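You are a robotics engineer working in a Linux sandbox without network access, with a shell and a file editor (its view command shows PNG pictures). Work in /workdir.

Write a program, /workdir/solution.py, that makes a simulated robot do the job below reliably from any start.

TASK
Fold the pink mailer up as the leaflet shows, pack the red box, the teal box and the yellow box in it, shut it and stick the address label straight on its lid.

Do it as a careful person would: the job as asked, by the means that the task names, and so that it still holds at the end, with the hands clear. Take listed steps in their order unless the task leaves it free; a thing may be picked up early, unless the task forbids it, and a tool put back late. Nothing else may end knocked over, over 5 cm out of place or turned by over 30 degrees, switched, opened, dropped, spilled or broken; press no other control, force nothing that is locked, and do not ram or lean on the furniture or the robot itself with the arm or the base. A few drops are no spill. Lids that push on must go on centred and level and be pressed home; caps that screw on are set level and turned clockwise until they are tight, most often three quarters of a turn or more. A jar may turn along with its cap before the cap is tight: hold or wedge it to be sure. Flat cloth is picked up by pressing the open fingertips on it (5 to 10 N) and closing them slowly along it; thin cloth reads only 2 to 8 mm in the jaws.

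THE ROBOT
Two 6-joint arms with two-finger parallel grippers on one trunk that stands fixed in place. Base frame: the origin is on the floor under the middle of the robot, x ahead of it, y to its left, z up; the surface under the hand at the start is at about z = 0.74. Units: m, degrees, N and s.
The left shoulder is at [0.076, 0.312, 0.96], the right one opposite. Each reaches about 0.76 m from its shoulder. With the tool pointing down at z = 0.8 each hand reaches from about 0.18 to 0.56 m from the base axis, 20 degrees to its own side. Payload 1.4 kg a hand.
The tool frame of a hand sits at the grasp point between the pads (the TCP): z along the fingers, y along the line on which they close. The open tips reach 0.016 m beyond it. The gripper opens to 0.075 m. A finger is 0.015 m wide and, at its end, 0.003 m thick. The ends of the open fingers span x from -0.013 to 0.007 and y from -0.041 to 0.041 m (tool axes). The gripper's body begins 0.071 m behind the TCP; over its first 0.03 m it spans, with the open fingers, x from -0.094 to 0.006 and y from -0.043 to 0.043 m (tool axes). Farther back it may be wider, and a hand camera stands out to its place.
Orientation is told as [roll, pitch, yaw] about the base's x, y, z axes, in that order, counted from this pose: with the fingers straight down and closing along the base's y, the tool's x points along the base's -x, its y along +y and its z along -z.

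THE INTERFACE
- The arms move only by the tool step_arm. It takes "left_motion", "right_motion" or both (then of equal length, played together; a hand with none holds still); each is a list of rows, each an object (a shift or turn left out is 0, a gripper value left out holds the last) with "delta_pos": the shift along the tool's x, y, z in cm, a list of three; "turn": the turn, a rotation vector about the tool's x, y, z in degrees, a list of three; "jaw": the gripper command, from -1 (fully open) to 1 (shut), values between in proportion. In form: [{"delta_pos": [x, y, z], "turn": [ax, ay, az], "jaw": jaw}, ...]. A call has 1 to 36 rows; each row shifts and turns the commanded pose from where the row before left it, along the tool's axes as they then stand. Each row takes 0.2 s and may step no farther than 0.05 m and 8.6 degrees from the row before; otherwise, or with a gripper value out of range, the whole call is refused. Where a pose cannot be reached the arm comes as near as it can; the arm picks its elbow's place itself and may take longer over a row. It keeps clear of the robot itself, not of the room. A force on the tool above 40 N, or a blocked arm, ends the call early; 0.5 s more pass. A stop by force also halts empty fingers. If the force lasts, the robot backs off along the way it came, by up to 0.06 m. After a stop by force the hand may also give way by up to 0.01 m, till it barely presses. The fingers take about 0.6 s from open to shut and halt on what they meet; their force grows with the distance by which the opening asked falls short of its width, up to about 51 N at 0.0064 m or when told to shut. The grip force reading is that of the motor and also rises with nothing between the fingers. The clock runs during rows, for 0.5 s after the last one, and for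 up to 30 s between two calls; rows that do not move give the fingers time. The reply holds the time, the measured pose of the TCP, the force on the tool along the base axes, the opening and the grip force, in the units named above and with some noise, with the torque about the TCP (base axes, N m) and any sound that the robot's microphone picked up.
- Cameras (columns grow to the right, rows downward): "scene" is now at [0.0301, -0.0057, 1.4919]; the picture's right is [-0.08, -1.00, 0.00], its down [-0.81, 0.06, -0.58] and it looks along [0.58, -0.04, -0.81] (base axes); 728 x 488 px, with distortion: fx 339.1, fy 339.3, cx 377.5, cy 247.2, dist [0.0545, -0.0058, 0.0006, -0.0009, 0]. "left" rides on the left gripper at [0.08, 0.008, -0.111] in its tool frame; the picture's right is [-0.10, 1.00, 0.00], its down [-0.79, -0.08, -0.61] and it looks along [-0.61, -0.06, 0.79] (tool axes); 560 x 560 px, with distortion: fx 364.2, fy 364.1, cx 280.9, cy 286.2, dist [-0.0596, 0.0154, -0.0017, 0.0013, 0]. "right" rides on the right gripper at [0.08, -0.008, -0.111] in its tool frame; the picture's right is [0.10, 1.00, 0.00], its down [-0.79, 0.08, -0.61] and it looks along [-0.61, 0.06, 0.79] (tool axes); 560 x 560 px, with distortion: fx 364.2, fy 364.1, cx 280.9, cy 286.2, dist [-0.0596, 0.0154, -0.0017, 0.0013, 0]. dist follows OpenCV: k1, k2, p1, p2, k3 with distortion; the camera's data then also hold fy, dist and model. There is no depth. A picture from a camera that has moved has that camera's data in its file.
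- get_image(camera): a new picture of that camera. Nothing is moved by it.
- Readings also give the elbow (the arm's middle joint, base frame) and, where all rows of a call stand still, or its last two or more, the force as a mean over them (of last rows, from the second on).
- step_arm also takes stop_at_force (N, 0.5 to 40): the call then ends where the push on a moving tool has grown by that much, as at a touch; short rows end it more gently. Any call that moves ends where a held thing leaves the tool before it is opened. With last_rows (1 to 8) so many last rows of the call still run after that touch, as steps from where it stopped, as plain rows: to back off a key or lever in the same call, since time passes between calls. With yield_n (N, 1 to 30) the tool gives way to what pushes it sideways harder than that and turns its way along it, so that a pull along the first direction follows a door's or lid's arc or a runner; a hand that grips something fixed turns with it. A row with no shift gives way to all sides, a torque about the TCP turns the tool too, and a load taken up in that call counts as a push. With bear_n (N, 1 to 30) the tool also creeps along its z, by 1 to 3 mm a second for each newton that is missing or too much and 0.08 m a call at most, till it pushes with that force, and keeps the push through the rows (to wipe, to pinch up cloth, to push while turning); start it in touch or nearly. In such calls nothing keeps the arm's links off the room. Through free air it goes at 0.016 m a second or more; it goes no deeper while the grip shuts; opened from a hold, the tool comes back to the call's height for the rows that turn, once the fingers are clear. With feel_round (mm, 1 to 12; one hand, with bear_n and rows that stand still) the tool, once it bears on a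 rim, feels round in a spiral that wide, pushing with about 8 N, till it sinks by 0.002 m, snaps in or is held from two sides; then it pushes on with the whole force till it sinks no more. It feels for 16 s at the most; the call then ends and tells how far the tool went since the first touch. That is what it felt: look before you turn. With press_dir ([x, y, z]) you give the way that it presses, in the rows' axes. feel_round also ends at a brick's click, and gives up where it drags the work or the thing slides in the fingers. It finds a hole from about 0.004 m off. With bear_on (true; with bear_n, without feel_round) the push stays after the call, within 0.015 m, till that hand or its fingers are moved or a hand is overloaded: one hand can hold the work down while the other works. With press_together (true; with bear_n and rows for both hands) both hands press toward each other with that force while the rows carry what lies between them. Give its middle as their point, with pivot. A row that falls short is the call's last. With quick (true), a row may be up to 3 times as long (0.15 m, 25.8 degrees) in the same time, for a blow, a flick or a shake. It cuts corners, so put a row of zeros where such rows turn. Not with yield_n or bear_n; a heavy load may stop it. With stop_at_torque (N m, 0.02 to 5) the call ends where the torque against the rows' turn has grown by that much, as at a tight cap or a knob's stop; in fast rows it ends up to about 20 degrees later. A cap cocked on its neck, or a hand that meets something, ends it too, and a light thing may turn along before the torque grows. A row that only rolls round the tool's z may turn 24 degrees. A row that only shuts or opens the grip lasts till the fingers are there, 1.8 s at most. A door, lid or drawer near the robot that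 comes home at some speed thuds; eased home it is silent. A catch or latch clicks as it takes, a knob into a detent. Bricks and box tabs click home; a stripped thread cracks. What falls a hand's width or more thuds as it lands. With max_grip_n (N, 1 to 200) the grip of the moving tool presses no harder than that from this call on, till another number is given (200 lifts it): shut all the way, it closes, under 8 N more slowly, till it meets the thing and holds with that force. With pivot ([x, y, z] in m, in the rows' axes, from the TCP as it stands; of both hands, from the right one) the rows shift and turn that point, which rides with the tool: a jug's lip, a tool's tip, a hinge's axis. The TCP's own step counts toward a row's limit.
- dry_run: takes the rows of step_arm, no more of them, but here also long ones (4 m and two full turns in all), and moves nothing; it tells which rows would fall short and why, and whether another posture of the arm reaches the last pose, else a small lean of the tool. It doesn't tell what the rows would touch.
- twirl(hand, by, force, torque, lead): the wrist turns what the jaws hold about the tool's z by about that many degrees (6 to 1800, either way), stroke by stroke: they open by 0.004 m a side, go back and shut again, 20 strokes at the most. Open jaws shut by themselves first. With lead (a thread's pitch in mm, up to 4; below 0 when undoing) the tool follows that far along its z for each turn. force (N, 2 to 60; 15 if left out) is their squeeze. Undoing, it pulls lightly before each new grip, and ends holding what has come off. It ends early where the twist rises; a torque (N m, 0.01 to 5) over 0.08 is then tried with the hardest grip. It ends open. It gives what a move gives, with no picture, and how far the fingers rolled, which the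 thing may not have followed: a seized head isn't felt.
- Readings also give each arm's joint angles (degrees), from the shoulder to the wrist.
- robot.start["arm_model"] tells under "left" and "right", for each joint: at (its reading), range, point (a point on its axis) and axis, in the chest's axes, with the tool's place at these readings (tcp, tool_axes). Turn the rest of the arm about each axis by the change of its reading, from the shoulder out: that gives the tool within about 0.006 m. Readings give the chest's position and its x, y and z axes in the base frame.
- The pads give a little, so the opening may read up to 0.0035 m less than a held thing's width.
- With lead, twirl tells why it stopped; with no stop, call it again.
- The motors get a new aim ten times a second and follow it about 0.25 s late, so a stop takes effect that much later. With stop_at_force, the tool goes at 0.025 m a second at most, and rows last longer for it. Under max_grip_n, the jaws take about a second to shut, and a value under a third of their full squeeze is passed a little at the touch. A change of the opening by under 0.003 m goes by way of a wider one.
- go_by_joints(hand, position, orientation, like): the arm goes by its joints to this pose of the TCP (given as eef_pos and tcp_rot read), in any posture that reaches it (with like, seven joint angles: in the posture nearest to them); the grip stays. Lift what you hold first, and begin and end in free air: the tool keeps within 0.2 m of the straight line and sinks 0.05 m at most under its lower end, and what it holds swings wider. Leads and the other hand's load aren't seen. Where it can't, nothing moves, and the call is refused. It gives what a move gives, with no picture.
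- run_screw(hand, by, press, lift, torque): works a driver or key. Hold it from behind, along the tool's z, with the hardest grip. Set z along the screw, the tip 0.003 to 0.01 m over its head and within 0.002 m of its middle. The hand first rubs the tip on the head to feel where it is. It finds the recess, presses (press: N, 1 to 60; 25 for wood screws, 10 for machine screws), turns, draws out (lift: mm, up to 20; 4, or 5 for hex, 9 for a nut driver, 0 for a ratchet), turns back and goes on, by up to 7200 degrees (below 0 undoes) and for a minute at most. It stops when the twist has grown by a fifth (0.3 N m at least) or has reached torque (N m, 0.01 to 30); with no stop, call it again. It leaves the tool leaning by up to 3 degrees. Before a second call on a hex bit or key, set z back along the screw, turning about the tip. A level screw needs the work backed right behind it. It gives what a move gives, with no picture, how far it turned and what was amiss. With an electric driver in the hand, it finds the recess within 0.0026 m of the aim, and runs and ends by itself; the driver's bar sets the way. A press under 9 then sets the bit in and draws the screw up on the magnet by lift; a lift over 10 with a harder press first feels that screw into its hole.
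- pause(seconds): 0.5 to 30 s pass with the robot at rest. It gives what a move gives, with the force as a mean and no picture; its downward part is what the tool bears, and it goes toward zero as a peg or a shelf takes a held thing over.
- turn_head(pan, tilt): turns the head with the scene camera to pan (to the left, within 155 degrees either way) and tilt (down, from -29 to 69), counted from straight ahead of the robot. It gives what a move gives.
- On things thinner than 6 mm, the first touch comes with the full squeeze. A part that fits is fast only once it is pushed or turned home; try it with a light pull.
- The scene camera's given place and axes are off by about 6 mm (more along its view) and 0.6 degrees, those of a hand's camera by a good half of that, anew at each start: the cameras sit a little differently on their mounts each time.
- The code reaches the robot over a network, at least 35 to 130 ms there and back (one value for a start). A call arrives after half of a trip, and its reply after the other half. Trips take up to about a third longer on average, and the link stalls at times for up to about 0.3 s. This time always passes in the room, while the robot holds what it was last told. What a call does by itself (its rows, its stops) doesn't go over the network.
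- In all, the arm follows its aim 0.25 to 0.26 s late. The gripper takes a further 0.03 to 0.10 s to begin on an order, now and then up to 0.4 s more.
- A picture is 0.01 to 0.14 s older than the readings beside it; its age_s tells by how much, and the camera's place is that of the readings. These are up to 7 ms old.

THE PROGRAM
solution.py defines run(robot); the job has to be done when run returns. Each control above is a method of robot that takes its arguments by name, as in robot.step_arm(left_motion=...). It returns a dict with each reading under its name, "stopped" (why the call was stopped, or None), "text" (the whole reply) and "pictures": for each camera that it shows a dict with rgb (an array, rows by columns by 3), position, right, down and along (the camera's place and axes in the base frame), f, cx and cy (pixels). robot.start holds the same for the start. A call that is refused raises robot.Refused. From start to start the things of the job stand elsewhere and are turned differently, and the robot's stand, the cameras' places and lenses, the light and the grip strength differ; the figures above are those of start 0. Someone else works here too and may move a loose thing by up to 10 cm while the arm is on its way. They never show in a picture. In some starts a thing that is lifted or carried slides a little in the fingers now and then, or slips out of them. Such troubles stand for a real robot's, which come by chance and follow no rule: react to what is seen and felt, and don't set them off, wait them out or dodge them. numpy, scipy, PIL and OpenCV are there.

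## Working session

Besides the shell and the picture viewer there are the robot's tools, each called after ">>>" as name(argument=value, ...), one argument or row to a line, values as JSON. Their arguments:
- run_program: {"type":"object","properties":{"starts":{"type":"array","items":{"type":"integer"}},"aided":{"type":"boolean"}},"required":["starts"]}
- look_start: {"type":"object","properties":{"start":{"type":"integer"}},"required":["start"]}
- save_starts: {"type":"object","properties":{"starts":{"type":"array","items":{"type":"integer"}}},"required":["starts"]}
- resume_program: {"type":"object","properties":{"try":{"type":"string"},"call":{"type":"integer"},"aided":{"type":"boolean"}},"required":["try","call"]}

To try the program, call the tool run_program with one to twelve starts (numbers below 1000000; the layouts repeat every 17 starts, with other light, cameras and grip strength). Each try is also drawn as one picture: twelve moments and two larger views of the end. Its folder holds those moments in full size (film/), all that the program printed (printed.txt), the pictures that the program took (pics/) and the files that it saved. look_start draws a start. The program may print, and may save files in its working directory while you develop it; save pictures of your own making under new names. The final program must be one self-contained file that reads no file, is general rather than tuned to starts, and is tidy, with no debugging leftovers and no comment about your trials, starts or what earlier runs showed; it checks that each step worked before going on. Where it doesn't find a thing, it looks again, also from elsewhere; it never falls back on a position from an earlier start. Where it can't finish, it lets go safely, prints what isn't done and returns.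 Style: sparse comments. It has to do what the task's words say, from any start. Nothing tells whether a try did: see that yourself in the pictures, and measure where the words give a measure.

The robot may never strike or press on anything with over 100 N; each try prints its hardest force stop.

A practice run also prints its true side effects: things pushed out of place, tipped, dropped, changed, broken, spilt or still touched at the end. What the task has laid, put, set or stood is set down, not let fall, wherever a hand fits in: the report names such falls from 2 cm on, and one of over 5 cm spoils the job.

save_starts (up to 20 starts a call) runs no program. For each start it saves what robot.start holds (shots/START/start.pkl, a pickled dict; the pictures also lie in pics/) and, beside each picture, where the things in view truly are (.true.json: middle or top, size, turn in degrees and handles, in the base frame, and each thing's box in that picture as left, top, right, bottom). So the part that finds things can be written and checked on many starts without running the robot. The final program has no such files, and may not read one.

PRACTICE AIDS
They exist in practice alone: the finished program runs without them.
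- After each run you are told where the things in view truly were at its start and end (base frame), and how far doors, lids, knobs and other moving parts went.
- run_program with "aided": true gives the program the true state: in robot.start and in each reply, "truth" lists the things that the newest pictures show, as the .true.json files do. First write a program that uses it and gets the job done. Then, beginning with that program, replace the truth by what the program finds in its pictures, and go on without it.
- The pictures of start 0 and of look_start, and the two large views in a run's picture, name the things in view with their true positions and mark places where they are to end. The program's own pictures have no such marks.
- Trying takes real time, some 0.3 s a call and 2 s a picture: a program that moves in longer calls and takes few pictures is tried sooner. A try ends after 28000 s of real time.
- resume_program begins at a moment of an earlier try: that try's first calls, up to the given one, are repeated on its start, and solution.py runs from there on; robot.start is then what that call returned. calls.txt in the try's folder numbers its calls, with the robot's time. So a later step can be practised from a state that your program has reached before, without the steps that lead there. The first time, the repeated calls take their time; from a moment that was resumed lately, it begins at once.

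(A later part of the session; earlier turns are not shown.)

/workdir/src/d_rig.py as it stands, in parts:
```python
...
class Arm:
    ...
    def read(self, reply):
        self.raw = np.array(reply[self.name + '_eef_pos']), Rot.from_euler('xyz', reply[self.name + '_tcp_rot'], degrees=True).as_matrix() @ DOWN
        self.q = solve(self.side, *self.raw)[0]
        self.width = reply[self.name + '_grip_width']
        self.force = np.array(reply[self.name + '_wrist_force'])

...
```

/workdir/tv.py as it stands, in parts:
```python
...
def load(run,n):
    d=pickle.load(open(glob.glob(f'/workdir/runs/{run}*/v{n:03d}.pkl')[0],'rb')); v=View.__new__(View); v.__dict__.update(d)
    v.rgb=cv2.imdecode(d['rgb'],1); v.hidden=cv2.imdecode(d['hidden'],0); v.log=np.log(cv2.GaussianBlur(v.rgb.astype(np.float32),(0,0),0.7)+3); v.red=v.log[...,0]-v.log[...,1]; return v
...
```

```bash
cd /workdir && cat src/f_plan.py src/g_move.py
```

```text
class Table:
    """What stands round the mailer: the table's near edge, and the distance to low, middling and tall things."""

    def __init__(self, near, things):
        self.near = near
        things = [*things, (0.125, GRID[..., 0] < 0.17)]
        self.maps = [(height, cv2.distanceTransform((~mask).astype(np.uint8), cv2.DIST_L2, 5) * CELL) for height, mask in things]

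    def clearance(self, P):
        i, j = (np.clip((P[..., k] - GRID[0, 0, k]) / CELL + 0.5, 0, GRID.shape[k] - 1).astype(int) for k in (0, 1))
        return np.min([np.maximum(away[i, j], P[..., 2] - TABLE - height) for height, away in self.maps], 0)


def morph(mask, how, size):
    return cv2.morphologyEx(mask.astype(np.uint8), how, np.ones((size, size), np.uint8)) > 0


def survey(view, state):
    """Coloured things are low, dark ones middling, and printed ones at the back of the table tall."""
    uv = view.project(GRID)
    mailer = morph(view.fill(outlines(state)), cv2.MORPH_DILATE, 13).astype(np.uint8)
    seen = view.open_at(uv) & (view.sample(mailer, uv) == 0)
    colour = cv2.GaussianBlur(view.sample(view.log, uv), (0, 0), 0.7) - table_colour(view)
    r, g, b = np.moveaxis(colour, -1, 0)
    x = GRID[..., 0]
    strip = (x[:, 0] > 0.15) & (x[:, 0] < 0.33), abs(GRID[0, :, 1] + 0.1) < 0.3
    step = np.where(seen[2:] & seen[:-2], g[2:] - g[:-2], 0)[strip[0][1:-1]][:, strip[1]]
    edges = np.flatnonzero((step > 0.15).mean(1) > 0.2)
    near = x[strip[0], 0][edges.max()] if len(edges) else 0.19
    seen &= x > near + 0.012
    low = morph(seen & ((np.ptp(colour, axis=-1) > 0.24) | (r + b - 2 * g > 0.13) & (g < -0.5)), cv2.MORPH_OPEN, 3)
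    low = morph(low, cv2.MORPH_CLOSE, 7)
    dark = morph(seen & (g < -0.62) & ~low, cv2.MORPH_OPEN, 5)
    lines = view.sample(cv2.morphologyEx(view.log[..., 1], cv2.MORPH_BLACKHAT, np.ones((5, 5), np.uint8)), uv) > 0.07
    lines = morph(lines & seen & (x > 0.6) & ~morph(low | dark, cv2.MORPH_DILATE, 9), cv2.MORPH_CLOSE, 15)
    return Table(near, [(0.04, low), (0.08, dark), (0.3, morph(morph(lines, cv2.MORPH_OPEN, 3), cv2.MORPH_DILATE, 7))])


PLACES = corners(np.arange(0.29, 0.48, 0.015), np.arange(-0.32, 0.13, 0.02), np.arange(-120, 121, 10))
HULL = np.vstack([corners((-0.094, -0.045, 0.007), (-0.045, 0, 0.045), (-0.06, -0.1)), corners((-0.028, 0.007), (-0.01, 0.01), (-0.01,)),
                  rod([0.087, 0, -0.12], [-0.044, 0, -0.17], 0.025)[np.r_[0:6, 14:20]]]) - TIP


def place_of(state):
    return np.array([state['x'], state['y'], state['a']])


def spread(P, places):
    """Points of the mailer's frame at each of the places (x, y, a)."""
    Q = Rot.from_euler('z', places[:, 2:], degrees=True).as_matrix()
    return P @ Q.transpose(0, 2, 1) + (places * [1, 1, 0])[:, None], Q


def standing(rig, places):
    """The mm to spare round the mailer at these places."""
    P = spread(rim({**rig.mailer, **HOME})[0][::3], places)[0]
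    base = spread(corners((-0.056, 0.056), (-0.09, 0.09), (0,)), places)[0]
    return np.minimum(rig.table.clearance(P).min(1), base[..., 0].min(1) - rig.table.near + 0.01) * 1000


class Way:
    """A path for one hand, whose margin to the arm's limits and to things nearby can be weighed."""

    def __init__(self, frame, points):
        self.frame, self.points, self.arm = frame, points, frame.arm
        self.tips, self.axes = [], []
        for p, R, *_ in frame.path(points, HOME):
            self.tips.append(p)
            self.axes.append(self.axes[-1] if R is None else R)
        self.tips, self.axes = np.array(self.tips), np.array(self.axes)
        self.wrists = self.tips - self.axes @ (WRIST + TIP)

    def margin(self, places):
        table = self.frame.rig.table
        tips, Q = spread(self.tips, places)
        hull = spread((HULL @ self.axes.transpose(0, 2, 1) + self.tips[:, None]).reshape(-1, 3), places)[0]
        ledge = np.where(tips[..., 2] < TABLE + 0.003, tips[..., 0] - table.near - 0.02, 1).min(1)
        free = np.min([table.clearance(hull).min(1), table.clearance(tips).min(1) - 0.02, ledge], 0)
        return np.minimum(self.arm.room(tips, Q[:, None] @ self.axes).min(1), free * 700)


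def margins(job, places):
    """job: ways for the working hand, then (if any) for the holding hand. Gives the margin of each pair at each place."""
    work = np.array([way.margin(places) for way in job[0]]).T[:, :, None]
    if len(job) == 1:
        return work
    score = np.minimum(work, np.array([way.margin(places) for way in job[1]]).T[:, None])
    left = unit(90 - places[:, 2])
    for (i, a), (j, b) in product(enumerate(job[0]), enumerate(job[1])):
        apart = (a.wrists[:, None] - b.wrists).reshape(-1, 3)
        crossed = (left @ apart.T * a.arm.side).min(1) + 0.05
        score[:, i, j] = np.minimum(score[:, i, j], np.minimum(norm(apart).min() - 0.14, crossed) * 500) if a.arm is not b.arm else -99
    return score


def slide(rig, goal, count=24):
    """Places from here to the goal, the middle of the mailer's bounds moving along the clearest of some arcs."""
    start, t = place_of(rig.mailer), np.linspace(0, 1, count + 1)[:, None]
    a = start[2] + wrap(goal[2] - start[2]) * t
    turned = spread(rim({**rig.mailer, **HOME})[0], np.c_[0 * t, 0 * t, a])[0]
    middle = (turned.max(1) + turned.min(1))[:, :2] / 2
    line = (start[:2] + middle[0]) * (1 - t) + (goal[:2] + middle[-1]) * t - middle
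    arcs = [np.c_[line + 4 * t * (1 - t) * bow, a] for bow in sorted(product((-0.03, 0, 0.03), repeat=2), key=norm)]
    spare = [np.minimum(standing(rig, path)[2:], 12).min() for path in arcs]
    return arcs[np.argmax(spare)], max(spare)


def best_place(rig, jobs, reached=None):
    """A place that suits the first job and, as far as may be, those after it. `reached` rates the way there."""
    places = PLACES[standing(rig, PLACES) > 8]
    if not len(places):
        raise Trouble('there is no room to work on the mailer')
    score = np.minimum(margins(jobs[0], places).max((1, 2)), 14)
    places, score = places[score > score.max() - 4], score[score > score.max() - 4]
    for job in jobs[1:]:
        score = score + 0.4 * np.clip(margins(job, places).max((1, 2)), 0, 12)
    off = places - place_of(rig.mailer)
    score = score + 0.1 * np.minimum(standing(rig, places), 25) - 20 * norm(off[:, :2]) - abs(wrap(off[:, 2])) / 12
    ranked = np.argsort(-score)[:12]
    paths = [slide(rig, places[k]) for k in ranked]
    return places[ranked[np.argmax([score[k] + min(spare, 6, reached(path) if reached else 6) for k, (path, spare) in zip(ranked, paths)])]]


BALLS = np.array([(-2, 0, -6, 8), (-10, 0, -26, 19), (-22, 0, -48, 30), (-20, 0, -90, 46), (-66, 0, -90, 46), (-44, 0, -150, 40),
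                  (-44, 0, -200, 45), (-44, 0, -256, 45), (87, 0, -136, 24), (30, 0, -140, 16)]) / 1000


def balls(tips, axes):
    return BALLS[:, :3] @ np.swapaxes(axes, -1, -2) + tips[..., None, :]


def route(rig, arm, goal, R, width):
    """The shortest of some paths for the tip that keeps the hand clear of the mailer, the things and the other hand."""
    other = rig.other(arm)
    arm.point = other.point = TIP
    start, R0 = arm.aim()
    card, by = cKDTree(surface(rig.mailer)), turn_of(R0.T @ R)
    rolls = solve(arm.side, np.array([start, goal]), np.array([R0, R]))[0][:, 5]
    if abs(by[2] + arm.side * (rolls[1] - rolls[0])) > 180:
        by = by * (1 - 360 / norm(by))
    radii = BALLS[:, 3] + np.r_[[width / 2] * 3, np.zeros(len(BALLS) - 3)]
    middle = np.array([rig.mailer['x'], rig.mailer['y'], TABLE])
    up = lambda p, z: np.array([*p[:2], max(p[2], TABLE + z)])
    vias = [[]] + [[up(start, z), up(goal, z)] for z in (0.09, 0.15, 0.2, 0.27)]
    for via in (middle + r * unit(a) + z * Z for a in range(0, 360, 30) for r, z in ((0.14, 0.12), (0.23, 0.15))):
        vias += [[via], [up(start, 0.11), via, up(goal, 0.11)]]
    best = (np.inf,)
    for via in vias:
        points = np.array([start, *via, goal])
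        s = np.r_[0, np.cumsum(norm(np.diff(points, axis=0)) + 1e-4)]
        if s[-1] > best[0]:
            continue
        t = np.linspace(0, s[-1], 30)
        tips = np.array([np.interp(t, s, p) for p in points.T]).T
        axes = R0 @ Rot.from_rotvec(t[:, None] / s[-1] * by, degrees=True).as_matrix()
        C = balls(tips, axes)
        apart = (norm(C[:, :, None] - balls(*other.aim())) - BALLS[:, 3]).min(2)
        free = (np.min([card.query(C)[0], rig.table.clearance(C), C[..., 2] - TABLE, apart - 0.015], 0) - radii).min(1)
        need = np.minimum(0.025, np.minimum(free[0] + 0.25 * t, free[-1] + 0.25 * t[::-1]))
        cost = s[-1] + 40 * (need - free).max() + 0.05 * max(0, 3 - arm.room(tips, axes)[1:-1].min())
        if cost < best[0]:
            best = (cost, points, s, (need - free).max())
    _, points, s, lack = best
    if lack > 0.01: note('!! route', arm.name, lack * 1000)
    stops = np.union1d(s[1:], [s[-1] / 2] if norm(by) > 150 else [])
    return [(np.array([np.interp(k, s, p) for p in points.T]), R0 @ turn(by, k / s[-1])) for k in stops]


def travel(rig, goals):
    """goals: arm -> (place of the tip, axes, opening), the last two None if they stay."""
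    paths = {}
    for arm, (p, R, opening, *_) in goals.items():
        opening = arm.opening if opening is None else opening
        first, *rest = route(rig, arm, p, arm.aim()[1] if R is None else R, max(opening, arm.width))
        paths[arm] = [(*first, opening, 0 * Z), *rest]
    rig.move(paths, speed=0.2, spin=38, free=True)


def park(rig, *arms):
    homes = {rig.left: (np.array([0.23, 0.33, 0.96]), tool(0), None), rig.right: (np.array([0.2, -0.47, 0.96]), tool(-25), None)}
    goals = {arm: homes[arm] for arm in arms if norm(arm.aim()[0] - homes[arm][0]) > 0.02}
    if goals:
        travel(rig, goals)


FREE = (0, 0, 0)


def estimate(view, state, free, near):
    free = {**{name: 3 for name in ('back', 'lid', 'flap') if state.get(name)}, **free}
    if near:
        return Fit(view, state, {**FLAT, **free}, (0.001, 0.2))
    best = None
    for wide in (False, True):
        if wide:
            state = locate(view, state, state['a'] + np.arange(-60, 61, 5), 0.2)
            free = {**free, **({'back': 10} if state.get('back') else {})}
        for _ in range(2):
            fit = Fit(view, unfold(view, state, free), {**FLAT, **{k: min(d, 6) for k, d in free.items()}}, (0.0005, 0.05), (10, 6, 4, 4))
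            state = {**state, **{k: fit.state[k] for k in FLAT}}
            best = fit if best is None or fit.share > best.share else best
            if best.share > 0.88:
                return best
    return best


def look(rig, arm=None, **free):
    """Updates the mailer's place and the creases named in `free`; tells whether the picture agreed."""
    view = rig.view(arm)
    fit = estimate(view, rig.mailer, free, arm)
    note('   look', rig.nview, np.array([(fit.state[k] - rig.mailer[k]) * (1000 if k in 'xy' else 1) for k in 'xya']), *[f'{short(k)}{fit.state.get(k, 0):.0f}' for k in fit.keys[3:]], fit.count, fit.share)
    if fit.share < (0.55 if arm else 0.7) or fit.count < 25:
        return False
    rig.mailer = fit.state
    if not arm:
        rig.table = survey(view, rig.mailer)
    return True


def overlook(rig, **free):
    park(rig, *rig.arms)
    if not look(rig, **free) and not look(rig, **free):
        raise Trouble('the mailer is out of sight or out of shape')


def reaching(arm, tip):
    """A hand that leans towards its shoulder as far as it must to get there."""
    out = tip - shoulder(arm.side)
    lean = -unit(bearing(out)) * np.interp(norm(out[:2]), [0.3, 0.42, 0.5, 0.58, 0.65], [0, 8, 18, 33, 48])
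    return tool(np.clip(bearing(out), -25, 25), *lean[:2])


SPOTS = np.array([(u, v, 0) for u in (-25, 25) for v in (-185, -122, -60, 0, 60, 122, 185)]
                 + [(u, v, 0) for u in (-86, 87, 145, 200, 254) for v in (-50, 0, 50)]) / 1000


def drag(rig, path):
    """Slides the flat blank under two fingertips, as far along the path as one hold reaches."""
    P = spread(SPOTS + TABLE * Z, path)[0]
    R = [np.array([[reaching(arm, p) for p in row] for row in P]) for arm in rig.arms]
    far = [norm((P - shoulder(arm.side))[..., :2]) for arm in rig.arms]
    firm = (P[..., 0] > max(0.26, rig.table.near + 0.03)) & (rig.table.clearance(P + 0.06 * Z) > 0.024)
    ok = [(arm.room(P, axes) > 6) & firm & (r < 0.56) for arm, axes, r in zip(rig.arms, R, far)]
    wrists = [P - axes @ (WRIST + TIP) for axes in R]
    apart, span = wrists[0][:, :, None] - wrists[1][:, None], norm(SPOTS[:, None] - SPOTS)
    good = np.cumprod(ok[0][:, :, None] & ok[1][:, None] & (norm(apart) > 0.18) & (apart[..., 1] > 0.1) & (span > 0.135), axis=0)
    strain = (good * (np.maximum(far[0] - 0.44, 0)[:, :, None] + np.maximum(far[1] - 0.44, 0)[:, None])).max(0)
    pair = np.unravel_index(np.argmax(good.sum(0) * np.minimum(span, 0.36) - 5 * strain), span.shape)
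    n = good[:, pair[0], pair[1]].sum()
    note('drag', SPOTS[pair[0]] * 1000, SPOTS[pair[1]] * 1000, n)
    if n < 2:
        raise Trouble('the hands cannot slide the blank')
    tracks = {arm: (P[:n, i], axes[:n, i]) for arm, axes, i in zip(rig.arms, R, pair)}
    rig.move({arm: [(p[0] + 0.08 * Z, axes[0], SHUT), (p[0] + 0.012 * Z,)] for arm, (p, axes) in tracks.items()}, free=True)
    rig.move({arm: [(p[0],), (None, None, None, -5 * Z)] for arm, (p, axes) in tracks.items()}, speed=0.05)
    every = int(np.clip(0.025 / max(norm(np.diff(p, axis=0)).max() for p, axes in tracks.values()), 1, n - 1))
    paths = {}
    for arm, (p, axes) in tracks.items():
        way = np.gradient(p, axis=0)
        push = 3 * way / (norm(way)[:, None] + 1e-6) - 5 * Z
        paths[arm] = [(None, None, None, push[0])] + [(p[k], axes[k], None, push[k]) for k in (*range(every, n - 1, every), n - 1)]
    rig.move(paths, speed=0.2, tag='dragged')
    rig.move({arm: [(None, None, None, -2 * Z), (arm.pose()[0] + 0.07 * Z, None, None, 0 * Z)] for arm in rig.arms})
    rig.mailer.update(zip('xya', path[n - 1]))


def lead(m, point, path):
    """Moves the mailer along the path with the hand that holds it at this point."""
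    poses = [m.path([point], dict(zip('xya', place)))[0] for place in path]
    every = max(1, int(1 / max(norm(poses[1][0] - poses[0][0]) / 0.025, abs(path[1, 2] - path[0, 2]) / 6, 0.1)))
    m.rig.move({m.arm: poses[every:-1:every] + poses[-1:]}, tag='led')
    m.rig.mailer.update(zip('xya', path[-1]))


def carry(rig, path):
    """Grips the standing front wall and leads the mailer along the path, as far as one grip reaches."""
    ways = [Way(Frame(rig, arm, -58, v, 0, flip), [(0, 0, 100, (90, 0, lean), 0.05), (0, 0, 32)])
            for arm in rig.arms for flip in (1, -1) for v in (-45, 45) for lean in (-25, 0, 15, 30)]
    spare = np.minimum.accumulate(np.array([way.margin(path) for way in ways]), axis=1)
    counts = (spare > 4).sum(1)
    k = np.argmax([n + min(row[n - 1], 15) / 20 - abs(way.points[0][3][2]) / 200 for n, row, way in zip(counts, spare, ways)])
    m, (above, low), n = ways[k].frame, ways[k].points, counts[k]
    note('carry', m.arm.name, m.at * 1000, m.flip, above, n)
    if n < 3:
        raise Trouble('no hand can take the mailer by its front wall')
    m.reach(above)
    if not look(rig, m.arm):
        return
    m.go((0, 0, 70), low, speed=0.08, free=True)
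    m.go((*low, None, SHUT), wait=2)
    lead(m, (0, 0, 34, above[3]), (path + np.linspace(place_of(rig.mailer) - path[0], 0, len(path)))[:n])
    m.go((*low, None, 0.04), low, low, (0, 0, 100))


def arrange(rig, *jobs):
    """Brings the mailer to where the first job can be done, and gives the best ways of doing it."""
    goal = None
    for attempt in range(7):
        here = place_of(rig.mailer)
        score = margins(jobs[0], here[None])[0]
        there = goal is not None and norm(goal[:2] - here[:2]) < 0.012 and abs(wrap(goal[2] - here[2])) < 4
        if score.max() > (9 if attempt < 3 else 4) or there and score.max() > 0:
            best = np.unravel_index(np.argmax(np.minimum(score, 15) + score / 100), score.shape)
            note('   ways', best, score.max())
            return [ways[k] for ways, k in zip(jobs[0], best)]
        goal = best_place(rig, jobs)
        note('goal', goal * [1000, 1000, 1], score.max(), margins(jobs[0], goal[None]).max(), slide(rig, goal)[1])
        park(rig, *rig.arms)
        (carry if rig.mailer.get('front', 0) > 60 else drag)(rig, slide(rig, goal)[0])
        overlook(rig)
    raise Trouble('the mailer could not be brought within reach')
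```

```bash
cd /workdir && cat src/h_fold.py src/i_side.py; cat runs/062_start11/printed.txt; cat show.py tv.py
```

```text
def arc(radius, deg):
    return np.array([radius * np.cos(np.radians(deg)), 0, radius * np.sin(np.radians(deg))])


def ways(rig, creases, points, arms=None):
    return [Way(Frame(rig, arm, *crease, flip), points) for crease in creases for arm in arms or rig.arms for flip in (1, -1)]


def holds(rig, spots, hands):
    return [Way(Frame(rig, arm), [(*spot, 0, hand)]) for arm in rig.arms for spot in spots for hand in hands]


def press(way, force):
    x, y, _, hand = way.points[0]
    way.frame.reach((x, y, 90, hand, SHUT))
    way.frame.go((x, y, 12), free=True)
    way.frame.go((x, y, 0), (x, y, 0, None, None, (0, 0, -force)), speed=0.05, tag='press')


def release(way):
    x, y = way.points[0][:2]
    way.frame.go((x, y, 0, None, None, FREE), (x, y, 100), free=True)


def insist(m, point, push, done, most, least=2):
    """Pushes harder and harder at a point until done(tip) holds."""
    for force in np.arange(least, most + 1, 2):
        m.go((*point, None, None, tuple(np.multiply(push, force))), tag='insist')
        if done(m.tip()):
            return True
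    return False


EDGES = {'front': (61.5, [(-56, v, 180) for v in (-45, 45)]), 'flap': (56.2, [(227.3, v, 0) for v in (-35, 35)])}


def pinch_job(rig, name):
    length, creases = EDGES[name]
    return [ways(rig, creases, [(length - 35, 0, 0, (90, 0, 0)), (length + 3, 0, 0), (length - 42, 0, 20, (90, -36, 0))])]


def pinch(m, name):
    """One fingertip bears on the card by the crease, the other grips the free edge and is rolled up with it."""
    rig, arm, length = m.rig, m.arm, EDGES[name][0]
    x = length - 34.5
    m.reach((x, 0, 40, (90, 1.5, 0), OPEN))
    if not look(rig, arm, **{name: 5}):
        return False
    m.go((x, 0, 20), (x, 0, 9), speed=0.05, free=True)
    m.go((x, 0, -1), (x, 0, -1, None, None, (0, 0, -24)), speed=0.04)
    m.go((x, 0, -1, None, length / 1000 - 0.01), wait=3, max_grip_n=20, tag='squeeze')
    inner = TIP + Y * m.flip * arm.width / 2
    m.go((m.tip()[0] - arm.width * 500, 0, 0, (90, -36, 0), None, (0, 0, -19)), spin=40, max_grip_n=12, point=inner, tag='rolled')
    held = arm.width > length / 1000 - 0.004
    x, _, z = m.local(arm.aim()[0] + arm.aim()[1] @ (TIP - arm.point))
    m.go((x, 0, z, None, arm.width, FREE), (x + 10, 0, z + 12, None, OPEN))
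    m.go((x + 15, 0, 60, (90, -10, 0), OPEN), max_grip_n=200, free=True, tag='left it')
    if held:
        rig.mailer[name] = 15
    return held


def raise_edge(rig, name, *later):
    for attempt in range(8):
        way, = arrange(rig, pinch_job(rig, name), *later)
        park(rig, rig.other(way.arm))
        if pinch(way.frame, name):
            return
        if attempt % 2:
            overlook(rig)
    raise Trouble(f'the {name} panel could not be raised')


def front_job(rig):
    sweep = [(76, 0, 5, (90, 18, 0)), (56, 0, 5), *[arc(60, a) - (5, 0, 12) for a in (30, 50)], *[arc(48, a) for a in (70, 95, 120, 140, 158)]]
    return [ways(rig, [(-56, v, 180) for v in (-40, 40)], sweep),
            holds(rig, [(32, v) for v in (-55, 55)], [(h, x, y) for h in (90, -90) for x, y in ((22, 0), (12, 20), (12, -20), (0, 30), (0, -30))])]


def front_wall(rig):
    raise_edge(rig, 'front', front_job(rig))
    work, hold = arrange(rig, front_job(rig))
    m, (start, *sweep) = work.frame, work.points
    m.reach((76, 0, 60, start[3], SHUT))
    press(hold, 12)
    look(rig, m.arm, front=8)
    m.go(start, speed=0.08, free=True)
    for p in sweep:
        m.go(p, speed=0.08, tag='sweep')
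    insist(m, sweep[-1], (-0.3, 0, -1), lambda p: bearing(p[::2] - [0, 2]) > 152, 7)
    m.go((-40, 0, 45, None, None, FREE), (10, 0, 78), (50, 0, 90), tag='back')
    release(hold)
    rig.mailer.update({'front': 87, 'Lfront ear': -20, 'Rfront ear': -20})
    overlook(rig, **{side + 'front ear': 6 for side in 'LR'})


SCOOP = [(224, 0, 10, (90, 25, 0), 0.036), (193, 0, 11), (185, 0, 50), (166, 0, 97, (90, 25, 0, 22))]
LIFT = [(deg, (90, lean, 0, 22)) for deg, lean in ((30, 25), (48, 22), (66, 15), (85, 5), (104, -4))]
BEHIND = [(190, 0, 175, (90, 25, 0, 22), SHUT), (212, 0, 125), (205, 0, 60, (90, 30, 0)), (180, 0, 14, (90, 33, 0)), (135, 0, 12), (60, 0, 32), arc(48, 68)]
OVER = [(*arc(48, 85), (90, 30, 0)), arc(48, 100), (*arc(48, 118), (90, 20, 0)), arc(48, 143), arc(48, 166)]


def back_job(rig):
    return [ways(rig, [(56, v, 0) for v in (-40, 0, 40)], SCOOP + [(*arc(208, deg), hand) for deg, hand in LIFT] + BEHIND + OVER),
            holds(rig, [(-5, v) for v in (-55, 55)], [(h, x, y) for h in (90, -90) for x, y in ((-20, 0), (-19, 20), (-19, -20))])]


def tuck_flap(rig):
    raise_edge(rig, 'flap', back_job(rig))


def back_wall(rig):
    """Scoops up the flap, pulls lid and back wall upright by it, then pushes the wall over from behind."""
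    work, hold = arrange(rig, back_job(rig))
    m, (start, *scoop) = work.frame, SCOOP
    m.reach((start[0], 0, 60, *start[3:]))
    press(hold, 11)
    look(rig, m.arm, flap=8)
    m.go(start, speed=0.08, free=True)
    m.go(*scoop, speed=0.08, tag='scoop')
    m.go((176, 0, 91, None, SHUT), wait=3, tag='grip')
    for deg, hand in LIFT:
        m.go((*arc(norm(m.tip()[::2]), deg), hand, None, tuple(arc(2, deg))), speed=0.1)
    radius = norm(m.tip()[::2])
    m.go((*arc(radius, 85), (90, 8, 0, 22), None, FREE), (*arc(radius, 68), (90, 20, 0, 22)))
    m.go((*arc(radius, 68), None, 0.03), arc(radius + 50, 62), tag='off')
    rig.mailer.update(back=40, lid=2, flap=4)
    look(rig, back=10, lid=10, flap=10)
    m.go(*BEHIND[:4], free=True, tag='behind')
    m.go(*BEHIND[4:], speed=0.08, tag='up')
    m.go(*[(*p, None, None)[:5] + (push,) for p, push in zip(OVER, ((-1, 0, 0), (-1.5, 0, -0.5), (-2, 0, -1), (-3, 0, -4)))], speed=0.08, tag='up')
    x, y = hold.points[0][:2]
    hold.frame.go((x, y, 3, None, None, FREE), (x - 30, y, 75), (x - 140, y, 110), tag='gone')
    m.go((*arc(48, 160), None, None, (-1, 0, -8)), speed=0.08)
    insist(m, OVER[-1], (-0.1, 0, -1), lambda p: p[2] < 13, 20, 8)
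    m.go((*arc(48, 160), None, None, (0, 0, -2)), (*arc(48, 140), None, None, FREE), arc(50, 115), (*arc(52, 85), (90, 30, 0)), arc(60, 50), (90, 0, 50), (120, 0, 140), tag='back')
    rig.mailer.update(back=80, lid=-5, flap=1)
    overlook(rig, back=10, lid=6, flap=6, **{side + 'back ear': 10 for side in 'LR'})


def pushing(points, force):
    """Adds a push along the way to each of the points."""
    way = np.gradient([p[:3] for p in points], axis=0)
    return [(*p, None, None)[:5] + (tuple(force * d / norm(d)),) for p, d in zip(points, way)]


def rolled(point, deg):
    """A point of the mailer when that is rolled onto the far edge of its base."""
    x, y, z, hand, *rest = point
    return (*(turn(X, deg) @ [x, y + 91, z] - 91 * Y), (hand[0], hand[1], hand[2] - deg), *rest)


def inner_finger(x, y, z, hand, opening):
    return (*([x, y, z] + tool(*hand) @ Y * opening * 500), hand, opening)


ROLL = 20
GRIP = (-58, -55, 32)
UPRIGHT = (27, 89, 32, (0, -40, 10))
BACK_EAR = [(105, 165, 60, (0, 0, 40)), (95, 126, 16), (67, 130, 22, (0, -15, 40)), (42, 127, 32, (0, -25, 40)), (25, 110, 30, (15, -30, 40)),
            (19, 86, 23, (30, -30, 40)), (24, 66, 15, (45, -30, 40)), (38, 54, 7, (60, -30, 30))]
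FRONT_EAR = [(-116, 112, 85, (0, 0, 20)), (-114, 112, 36), (-78, 122, 36), (-52, 122, 36, (0, -10, 20)), (-29, 110, 34),
             (-20, 93, 34, (0, -15, 20)), (-21, 74, 34), (-35, 57, 34, (10, -10, 10))]
SIDE = [(inner_finger(-16, y, z, (0, -18, lean), opening), roll) for y, z, lean, opening, roll in (
    (245, 20, 40, 0, ROLL), (240, -28, 40, 0, ROLL), (205, -28, 40, 0, ROLL), (202, 3, 40, 0, ROLL), (190, 32, 40, 0, ROLL), (157, 73, 40, 0, ROLL),
    (118, 94, 30, 0.02, ROLL / 2), (70, 92, 20, 0.07, 0), (52, 66, 18, 0.07, 0), (56, 47, 14, 0.055, 0), (63, 30, 6, 0.036, 0), (71, 8, 0, 0.026, 0))]


def side_job(rig, side, points, roll=0):
    frames = [Frame(rig, arm, flip=side) for arm in rig.arms]
    hands = [(heading, 0, lean) for heading in (90, -90) for lean in (-20, -5)]
    return [[Way(m, points) for m in frames],
            [Way(m, [(*GRIP[:2], 100, hand, 0.05), (*GRIP, hand), rolled((*GRIP, hand), roll)]) for m in frames for hand in hands]]


def ears_job(rig, side):
    return side_job(rig, side, BACK_EAR + FRONT_EAR)


def wall_job(rig, side):
    return side_job(rig, side, [rolled(*p) for p in SIDE] + [UPRIGHT], ROLL)


def take(hold):
    m, (above, low) = hold.frame, hold.points[:2]
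    m.reach(above)
    look(m.rig, m.arm)
    m.go((*low[:2], 70), low, speed=0.08, free=True)
    m.go((*low, SHUT), wait=3, tag='take')


def let_go(hold):
    above, low = hold.points[:2]
    hold.frame.go((*low, 0.04, FREE), low, low, above)


def straighten(m):
    """Pulls the back wall upright by its ear."""
    state = m.rig.mailer
    low = spot(state, SIDES[m.flip] + 'back ear', 88, 118 * m.flip) * [1, m.flip, 1]
    hand = (0, 50 - state['back'], 10)
    m.reach((*low - tool(*hand) @ Z * 65, hand, 0.04))
    m.go(low, speed=0.08, free=True)
    m.go((*low, None, SHUT), wait=3, tag='ear')
    m.go((*UPRIGHT, None, (0, 0, -1)), speed=0.04, spin=15, tag='upright')
    m.go((*UPRIGHT, 0.04, FREE), UPRIGHT, UPRIGHT, UPRIGHT[:3] - tool(*UPRIGHT[3]) @ Z * 70, tag='off')
    state['back'] = 88


def ears(rig, side):
    work, hold = arrange(rig, ears_job(rig, side), wall_job(rig, side))
    m, name = work.frame, SIDES[side]
    take(hold)
    m.reach((*BACK_EAR[0], SHUT))
    look(rig, m.arm)
    m.go(BACK_EAR[1], speed=0.08, free=True)
    m.go(*pushing(BACK_EAR[2:], 1), speed=0.08, tag='ear')
    m.go(*[(x, y, 9, hand, None, FREE) for x, y, _, hand in BACK_EAR[-2:3:-1]], (28, 122, 12), (15, 150, 85), speed=0.08, tag='back')
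    m.go(FRONT_EAR[0], free=True)
    m.go(FRONT_EAR[1], speed=0.08, free=True)
    m.go(*pushing(FRONT_EAR[2:], 1), speed=0.08, tag='ear')
    m.go((*FRONT_EAR[-2], None, None, FREE), (*FRONT_EAR[-3], None), (-28, 118, 36), (-28, 125, 100), speed=0.08, tag='back')
    rig.mailer.update({name + 'back ear': 78, name + 'front ear': 78})
    let_go(hold)
    overlook(rig, back=6, **{name + 'back ear': 15, name + 'front ear': 15})


def side_wall(rig, side):
    work, hold = arrange(rig, wall_job(rig, side))
    m, name, held = work.frame, SIDES[side], hold.points[1]
    take(hold)
    if rig.mailer['back'] < 85:
        straighten(m)
    m.reach((*work.points[0][:2], 160, *work.points[0][3:]))
    look(rig, m.arm)
    hold.frame.go(rolled(held, ROLL), speed=0.05, spin=20, tag='rolled')
    m.go(*work.points[:2], free=True)
    for p, (_, roll) in zip(pushing(work.points[2:-1], 0.5), SIDE[2:]):
        rig.move({m.arm: m.path([p]), hold.arm: hold.frame.path([rolled(held, roll)])}, speed=0.08, tag='side' if p[2] < 50 else None)
    rig.view(m.arm)
    m.go((-16, 84, 8, None, None, (0, 0, -3)), wait=1, tag='down')
    m.go((-16, 88, 9, None, SHUT, FREE), wait=3, tag='click')
    m.go((-16, 88, 9, None, 0.03), (-16, 88, 9), (-16, 88, 9), (-30, 88, 90), tag='off')
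    rig.mailer.update({name + 'outer': 90, name + 'top': 90, name + 'inner': 90, name + 'back ear': 90, name + 'front ear': 90})
    rig.view(m.arm)
    let_go(hold)
    overlook(rig, back=6)
resumed after ears_r
   ways (np.int64(1), np.int64(0)) 12
   look 45 [-0.6 -3.8 1] B80 LID-9 F-1 69 0.59
take     l c [-58 55 32] d [1 0 0] w 1.4 F [1 -1 2] | M405,-38,2 BW79 FW90 LBE85 LFE80 LID-8 RFE81
ear      r c [33 -90 38] d [2 1 1] w 3.1 F [-1 2 5] | M407,-40,1 BW78 FW89 LBE85 LFE80 RBE84 RFE81
upright  r c [27 -89 32] d [1 -1 3] w 2.5 F [-2 2 6] | M407,-40,1 BW88 FW89 LBE85 LFE80 RBE83 RFE81
off      r c [-18 -100 85] d [3 1 3] w 39.4 F [1 1 -1] | M407,-40,1 FW89 LBE85 LFE80 RBE83 RFE81
   look 46 [4 3.2 -1.1] B89 LID-9 F-2 201 0.91
rolled   l c [-58 68 42] d [1 -1 2] w 1.4 F [2 -1 -1] | M407,-32,1/20 BW88 FW89 LBE85 LFE80 LOW20 RFE81
side     r c [-15 -83 40] d [2 1 5] w 54.7 F [-1 -1 2] | M408,-32,2 FW90 LBE85 LFE80 LOW7 RBE90 RFE90 RIW14 ROW90 RWT100
side     r c [-16 -81 28] d [6 4 7] w 36 F [-2 -1 2] | M408,-33,2 FW90 LBE85 LFE80 LOW7 RBE90 RFE90 RIW37 ROW90 RWT102
side     r c [-16 -84 8] d [6 6 8] w 26.3 F [-1 0 2] | M408,-34,1 BW86 FW90 LBE85 LFE80 LOW7 RBE90 RFE90 RIW60 ROW90 RWT102
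down     r c [-16 -84 8] d [4 5 5] w 26.3 F [0 1 2] | M408,-34,1 BW86 FW90 LBE85 LFE80 LOW7 RBE90 RFE90 RIW61 ROW90 RWT102
click    r c [-16 -88 9] d [6 2 5] w 5.6 F [2 2 1] | M409,-36,1 BW86 FW88 LBE85 LFE80 LOW7 RBE90 RFE90 RIW108 ROW90 RWT72
off      r c [-30 -88 90] d [3 -2 3] w 29.5 F [1 -1 -2] | M408,-36,1 FW89 LBE85 LFE80 LOW7 RBE90 RFE90 RIW104 ROW90 RWT73
   look 49 [1.9 4.6 -0.1] B87 LID-9 F-1 385 0.97
== side_r: call 211 t 352.6 view 49 M408,-36,1 FW89 LBE85 LFE80 LOW7
   ways (np.int64(0), np.int64(4)) 12
   look 50 [-2.5 0.6 1] B87 LID-9 F-1 105 0.64
take     r c [-58 -55 32] d [-1 -1 0] w 1.3 F [-1 1 0] | M403,-33,2/1 BW86 FW89 LFE80 LID-8 RBE90 RFE90 RIW104 ROW90 RWT73
   look 51 [-2.5 -0.7 -0.5] B86 LID-10 F-1 99 0.73
rolled   r c [-58 -68 42] d [-1 0 0] w 1.3 F [2 0 0] | M402,-40,2/20 BW86 FW89 RBE90 RFE90 RIW103 ROW90 RWT74
side     l c [-15 83 40] d [3 -1 1] w 55.1 F [-1 1 3] | M403,-38,1/1 FW90 LBE90 LFE90 LIW17 LOW90 LWT100 RFE90 RIW103 ROW90 RWT74
side     l c [-16 81 28] d [6 -5 3] w 36.4 F [0 1 1] | M403,-37,2/1 FW90 LBE90 LFE90 LIW37 LOW90 LWT102 RFE90 RIW103 ROW90 RWT74
side     l c [-16 84 8] d [4 -5 1] w 25.7 F [-1 0 1] | M402,-37,2/1 FW90 LBE90 LFE90 LIW60 LOW90 LWT102 RFE89 RIW78 ROW87 RWT65
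down     l c [-16 84 8] d [4 -5 -1] w 25.7 F [-1 0 0] | M402,-37,2/1 FW90 LBE90 LFE90 LIW61 LOW90 LWT102 RFE89 RIW78 ROW87 RWT65
click    l c [-16 88 9] d [6 0 -3] w 5.4 F [2 -1 -1] | M404,-37,2/1 FW89 LBE90 LFE90 LIW107 LOW90 LWT73 RFE89 RIW76 ROW87 RWT65
off      l c [-30 88 90] d [3 1 -1] w 30.4 F [0 0 -1] | M404,-36,2/1 FW89 LFE90 LIW102 LOW90 LWT74 RBE89 RFE89 RIW75 ROW87 RWT66
   look 54 [2.7 2.2 0] B87 LID-10 F-1 434 0.75
== side_l: call 237 t 387.0 view 54 M406,-37,2 FW85 LBE90 LFE90 LIW102 LOW90 LWT74 RWT54
exec(open('/workdir/tv.py').read())
# show.py run cols scale n...   (scene views are cropped about the mailer); n with 'o' draws the model
a=sys.argv; ims=[]
for n in a[4:]:
    v=load(a[1],int(n.rstrip('ot'))); im=draw(v,tstate(v) if n[-1]=='t' else v.state) if n[-1] in 'ot' else v.rgb[:,:,::-1].copy()
    if v.cam=='scene':
        c=v.project(np.array([v.state['x'],v.state['y'],0.8])).astype(int); x=int(np.clip(c[0]-140,0,448)); y=int(np.clip(c[1]-160,0,208)); im=cv2.resize(im[y:y+280,x:x+280],(560,560),interpolation=cv2.INTER_CUBIC)
    cv2.putText(im,n+' '+v.cam,(4,22),0,0.8,(0,255,255),2); ims.append(im)
sheet(ims,int(a[2]),float(a[3]))
import pickle,glob,sys,os,json,time
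for f in sorted(glob.glob('/workdir/src/*.py')):
    exec(compile(open(f).read(),f,'exec'))
np.set_printoptions(precision=4,suppress=True,linewidth=200)
def draw(v,S,fit=None,sc=1):
    im=cv2.resize(v.rgb[:,:,::-1].copy(),None,fx=sc,fy=sc,interpolation=cv2.INTER_CUBIC); e=None if fit is None else fit.e
    cs,_=cv2.findContours(cv2.resize(v.hidden,None,fx=sc,fy=sc),cv2.RETR_LIST,cv2.CHAIN_APPROX_NONE); cv2.drawContours(im,cs,-1,(0,200,200),1)
    for p in v.project(rim(S)[0],e): cv2.circle(im,tuple(np.clip((p+.5)*sc,-9999,9999).astype(int).tolist()),1,(255,80,0),-1)
    if fit is not None and fit.count:
        for p,r in zip(fit.edges[1],fit.edges[3]): cv2.circle(im,tuple(((p+.5)*sc).astype(int).tolist()),1,(0,255,0) if abs(r)<2 else (0,0,255),-1)
    return im
def sheet(ims,cols,sc=1,path='/workdir/tmp/a.png'):
    ims=[cv2.resize(i,None,fx=sc,fy=sc,interpolation=cv2.INTER_AREA) for i in ims]; H=max(i.shape[0] for i in ims); W=max(i.shape[1] for i in ims)
    ims=[cv2.copyMakeBorder(i,0,H-i.shape[0],0,W-i.shape[1],cv2.BORDER_CONSTANT) for i in ims]
    while len(ims)%cols: ims.append(np.zeros_like(ims[0]))
    cv2.imwrite(path,np.vstack([np.hstack(ims[k:k+cols]) for k in range(0,len(ims),cols)]))
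def load(run,n):
    d=pickle.load(open(glob.glob(f'/workdir/runs/{run}*/v{n:03d}.pkl')[0],'rb')); v=View.__new__(View); v.__dict__.update(d)
    v.rgb=cv2.imdecode(d['rgb'],1); v.hidden=cv2.imdecode(d['hidden'],0); v.log=np.log(cv2.GaussianBlur(v.rgb.astype(np.float32),(0,0),0.7)+3); v.red=v.log[...,0]-v.log[...,1]; return v
TN={'front':'front wall','back':'back wall','lid':'lid','flap':'tuck flap'}
for n,w in (('L','left '),('R','right ')): TN.update({n+'front ear':w+'front ear',n+'back ear':w+'back ear',n+'outer':w+'outer wall',n+'top':w+'wall top',n+'inner':w+'inner wall',n+'wing':w+'lid wing'})
def tstate(v): return {**v.state,**{k:v.truth[t]['now'] for k,t in TN.items() if t in v.truth}}
def shot(s):
    st=pickle.load(open(f'/workdir/shots/{s}/start.pkl','rb')); v=View(st['pictures']['scene']); arms=Arm('left',st),Arm('right',st); v.hide(arms[0].parts()+arms[1].parts())
    T={t['name']:t for t in (lambda j: j if isinstance(j,list) else j.get('things',j))(json.load(open(glob.glob(f'/workdir/shots/{s}/pics/*scene.true.json')[0])))}
    return v,T
```

```bash
cd /workdir && python3 - <<'P'
exec(open('tv.py').read())
v=load('062',53)
for k,t in v.truth.items(): print(k, {a:b for a,b in t.items() if a not in('name','box')})
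P
python3 show.py 062 3 0.9 47 48 49 52 53 54; ./mk 062; ls runs/062_start11; tail -5 runs/062_start11/calls.txt
```

```text
pink mailer {'centre': [0.404, -0.036, 0.742], 'size': [0.181, 0.112, 0.002], 'yaw': -88.0, 'tilt': 1, 'foot_top_z': [0.74, 0.744], 'fresh': True}
red box {'centre': [0.363, 0.278, 0.759], 'size': [0.1, 0.04, 0.018], 'yaw': 95.0, 'tilt': 0, 'foot_top_z': [0.75, 0.768], 'fresh': True}
inside {'top': [0.408, -0.036, 0.743], 'size': [0.142, 0.086], 'yaw': -88.0, 'fresh': True}
teal box {'centre': [0.447, 0.285, 0.76], 'size': [0.05, 0.05, 0.02], 'yaw': 95.0, 'tilt': 0, 'foot_top_z': [0.75, 0.77], 'fresh': True}
yellow box {'centre': [0.532, 0.292, 0.759], 'size': [0.055, 0.045, 0.018], 'yaw': 95.0, 'tilt': 0, 'foot_top_z': [0.75, 0.768], 'fresh': True}
address label {'centre': [0.436, -0.399, 0.815], 'size': [0.05, 0.08, 0.0], 'yaw': -88.0, 'tilt': 0, 'foot_top_z': [0.815, 0.816], 'fresh': True}
left front ear {'centre': [0.37, 0.052, 0.772], 'handles': [[0.39, 0.052, 0.769]], 'moves': 'turns', 'axis': [0.01, 0.0, -1.0], 'pivot': [0.345, 0.051, 0.774], 'now': 89.5, 'shut_open': [90.0, 0.0], 'fresh': True}
front wall {'centre': [0.348, -0.038, 0.773], 'moves': 'turns', 'axis': [-0.03, 1.0, 0.0], 'pivot': [0.348, -0.038, 0.743], 'now': 88.6, 'shut_open': [90.0, 0.0], 'fresh': True}
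left back ear {'centre': [0.435, 0.052, 0.772], 'handles': [[0.416, 0.052, 0.77]], 'moves': 'turns', 'axis': [0.08, 0.01, 1.0], 'pivot': [0.46, 0.053, 0.772], 'now': 89.5, 'shut_open': [90.0, 0.0], 'fresh': False}
left outer wall {'centre': [0.402, 0.055, 0.773], 'moves': 'turns', 'axis': [1.0, 0.03, -0.01], 'pivot': [0.402, 0.055, 0.742], 'now': 89.5, 'shut_open': [90.0, 0.0], 'fresh': True}
left lid wing {'centre': [0.479, 0.072, 0.858], 'handles': [[0.481, 0.094, 0.869]], 'moves': 'turns', 'axis': [0.21, 0.01, 0.98], 'pivot': [0.478, 0.048, 0.856], 'now': -0.9, 'shut_open': [90.0, 0.0], 'fresh': False}
lid {'centre': [0.479, -0.03, 0.856], 'moves': 'turns', 'axis': [0.04, -1.0, 0.0], 'pivot': [0.465, -0.031, 0.803], 'now': -8.4, 'shut_open': [90.0, 0.0], 'fresh': False}
back wall {'centre': [0.461, -0.048, 0.801], 'moves': 'turns', 'axis': [0.03, -0.94, -0.34], 'pivot': [0.457, -0.038, 0.772], 'now': 85.7, 'shut_open': [90.0, 0.0], 'fresh': False}
left wall top {'centre': [0.403, 0.053, 0.804], 'moves': 'turns', 'axis': [1.0, 0.03, -0.01], 'pivot': [0.403, 0.055, 0.804], 'now': 74.3, 'shut_open': [90.0, 0.0], 'fresh': True}
right front ear {'centre': [0.375, -0.126, 0.773], 'handles': [[0.394, -0.125, 0.769]], 'moves': 'turns', 'axis': [-0.01, 0.0, 1.0], 'pivot': [0.35, -0.126, 0.775], 'now': 89.3, 'shut_open': [90.0, 0.0], 'fresh': True}
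left inner wall {'centre': [0.402, 0.048, 0.775], 'handles': [[0.402, 0.046, 0.752]], 'moves': 'turns', 'axis': [1.0, 0.03, -0.01], 'pivot': [0.403, 0.051, 0.805], 'now': 101.9, 'shut_open': [90.0, 0.0], 'fresh': True}
right back ear {'centre': [0.44, -0.124, 0.773], 'handles': [[0.421, -0.125, 0.771]], 'moves': 'turns', 'axis': [-0.08, 0.0, -1.0], 'pivot': [0.465, -0.123, 0.773], 'now': 89.2, 'shut_open': [90.0, 0.0], 'fresh': True}
right lid wing {'centre': [0.481, -0.176, 0.845], 'handles': [[0.485, -0.201, 0.848]], 'moves': 'turns', 'axis': [-0.26, 0.32, -0.91], 'pivot': [0.48, -0.154, 0.851], 'now': 0.7, 'shut_open': [90.0, 0.0], 'fresh': False}
right outer wall {'centre': [0.407, -0.128, 0.773], 'moves': 'turns', 'axis': [-1.0, -0.03, 0.01], 'pivot': [0.406, -0.127, 0.742], 'now': 87.2, 'shut_open': [90.0, 0.0], 'fresh': True}
right wall top {'centre': [0.407, -0.128, 0.805], 'moves': 'turns', 'axis': [-1.0, -0.03, 0.01], 'pivot': [0.407, -0.13, 0.804], 'now': 65.6, 'shut_open': [90.0, 0.0], 'fresh': True}
right inner wall {'centre': [0.406, -0.105, 0.784], 'handles': [[0.406, -0.09, 0.767]], 'moves': 'turns', 'axis': [-1.0, -0.03, 0.01], 'pivot': [0.407, -0.126, 0.806], 'now': 75.2, 'shut_open': [90.0, 0.0], 'fresh': True}
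purple gift board {'centre': [0.447, 0.285, 0.745], 'size': [0.13, 0.27, 0.01], 'yaw': 95.0, 'tilt': 0, 'foot_top_z': [0.74, 0.75], 'fresh': False}
label feeder {'centre': [0.479, -0.398, 0.777], 'size': [0.12, 0.118, 0.075], 'yaw': -88.0, 'tilt': 0, 'foot_top_z': [0.74, 0.815], 'fresh': False}
yellow polishing cloth {'centre': [0.59, 0.477, 0.757], 'corners': [[0.667, 0.432, 0.741], [0.653, 0.562, 0.741], [0.492, 0.499, 0.741], [0.564, 0.417, 0.753]], 'top_z': 0.797, 'own_corners': [[0.492, 0.499, 0.741], [0.532, 0.48, 0.742], [0.667, 0.432, 0.741], [0.653, 0.562, 0.741]], 'lies_open': 0.27, 'fresh': False}
tuck flap {'centre': [0.499, -0.034, 0.937], 'handles': [[0.503, -0.034, 0.957]], 'moves': 'turns', 'axis': [0.02, -1.0, 0.0], 'pivot': [0.492, -0.034, 0.91], 'now': -1.0, 'shut_open': [90.0, 0.0], 'fresh': False}
062_start11 {'prepare': 45, 'fix': 82, 'tuck_flap': 99, 'back_wall': 138, 'ears_l': 162, 'ears_r': 178, 'side_r': 208, 'side_l': 234}
04:14:35
calls.txt
film
film.png
pics
printed.txt
solution.py
state.pkl
v045.pkl
v046.pkl
v047.pkl
v048.pkl
v049.pkl
v050.pkl
v051.pkl
v052.pkl
v053.pkl
v054.pkl
231 380.8 s step_arm
232 380.9 s get_image
233 383.1 s step_arm
234 387.0 s step_arm
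235 387.1 s get_image
```

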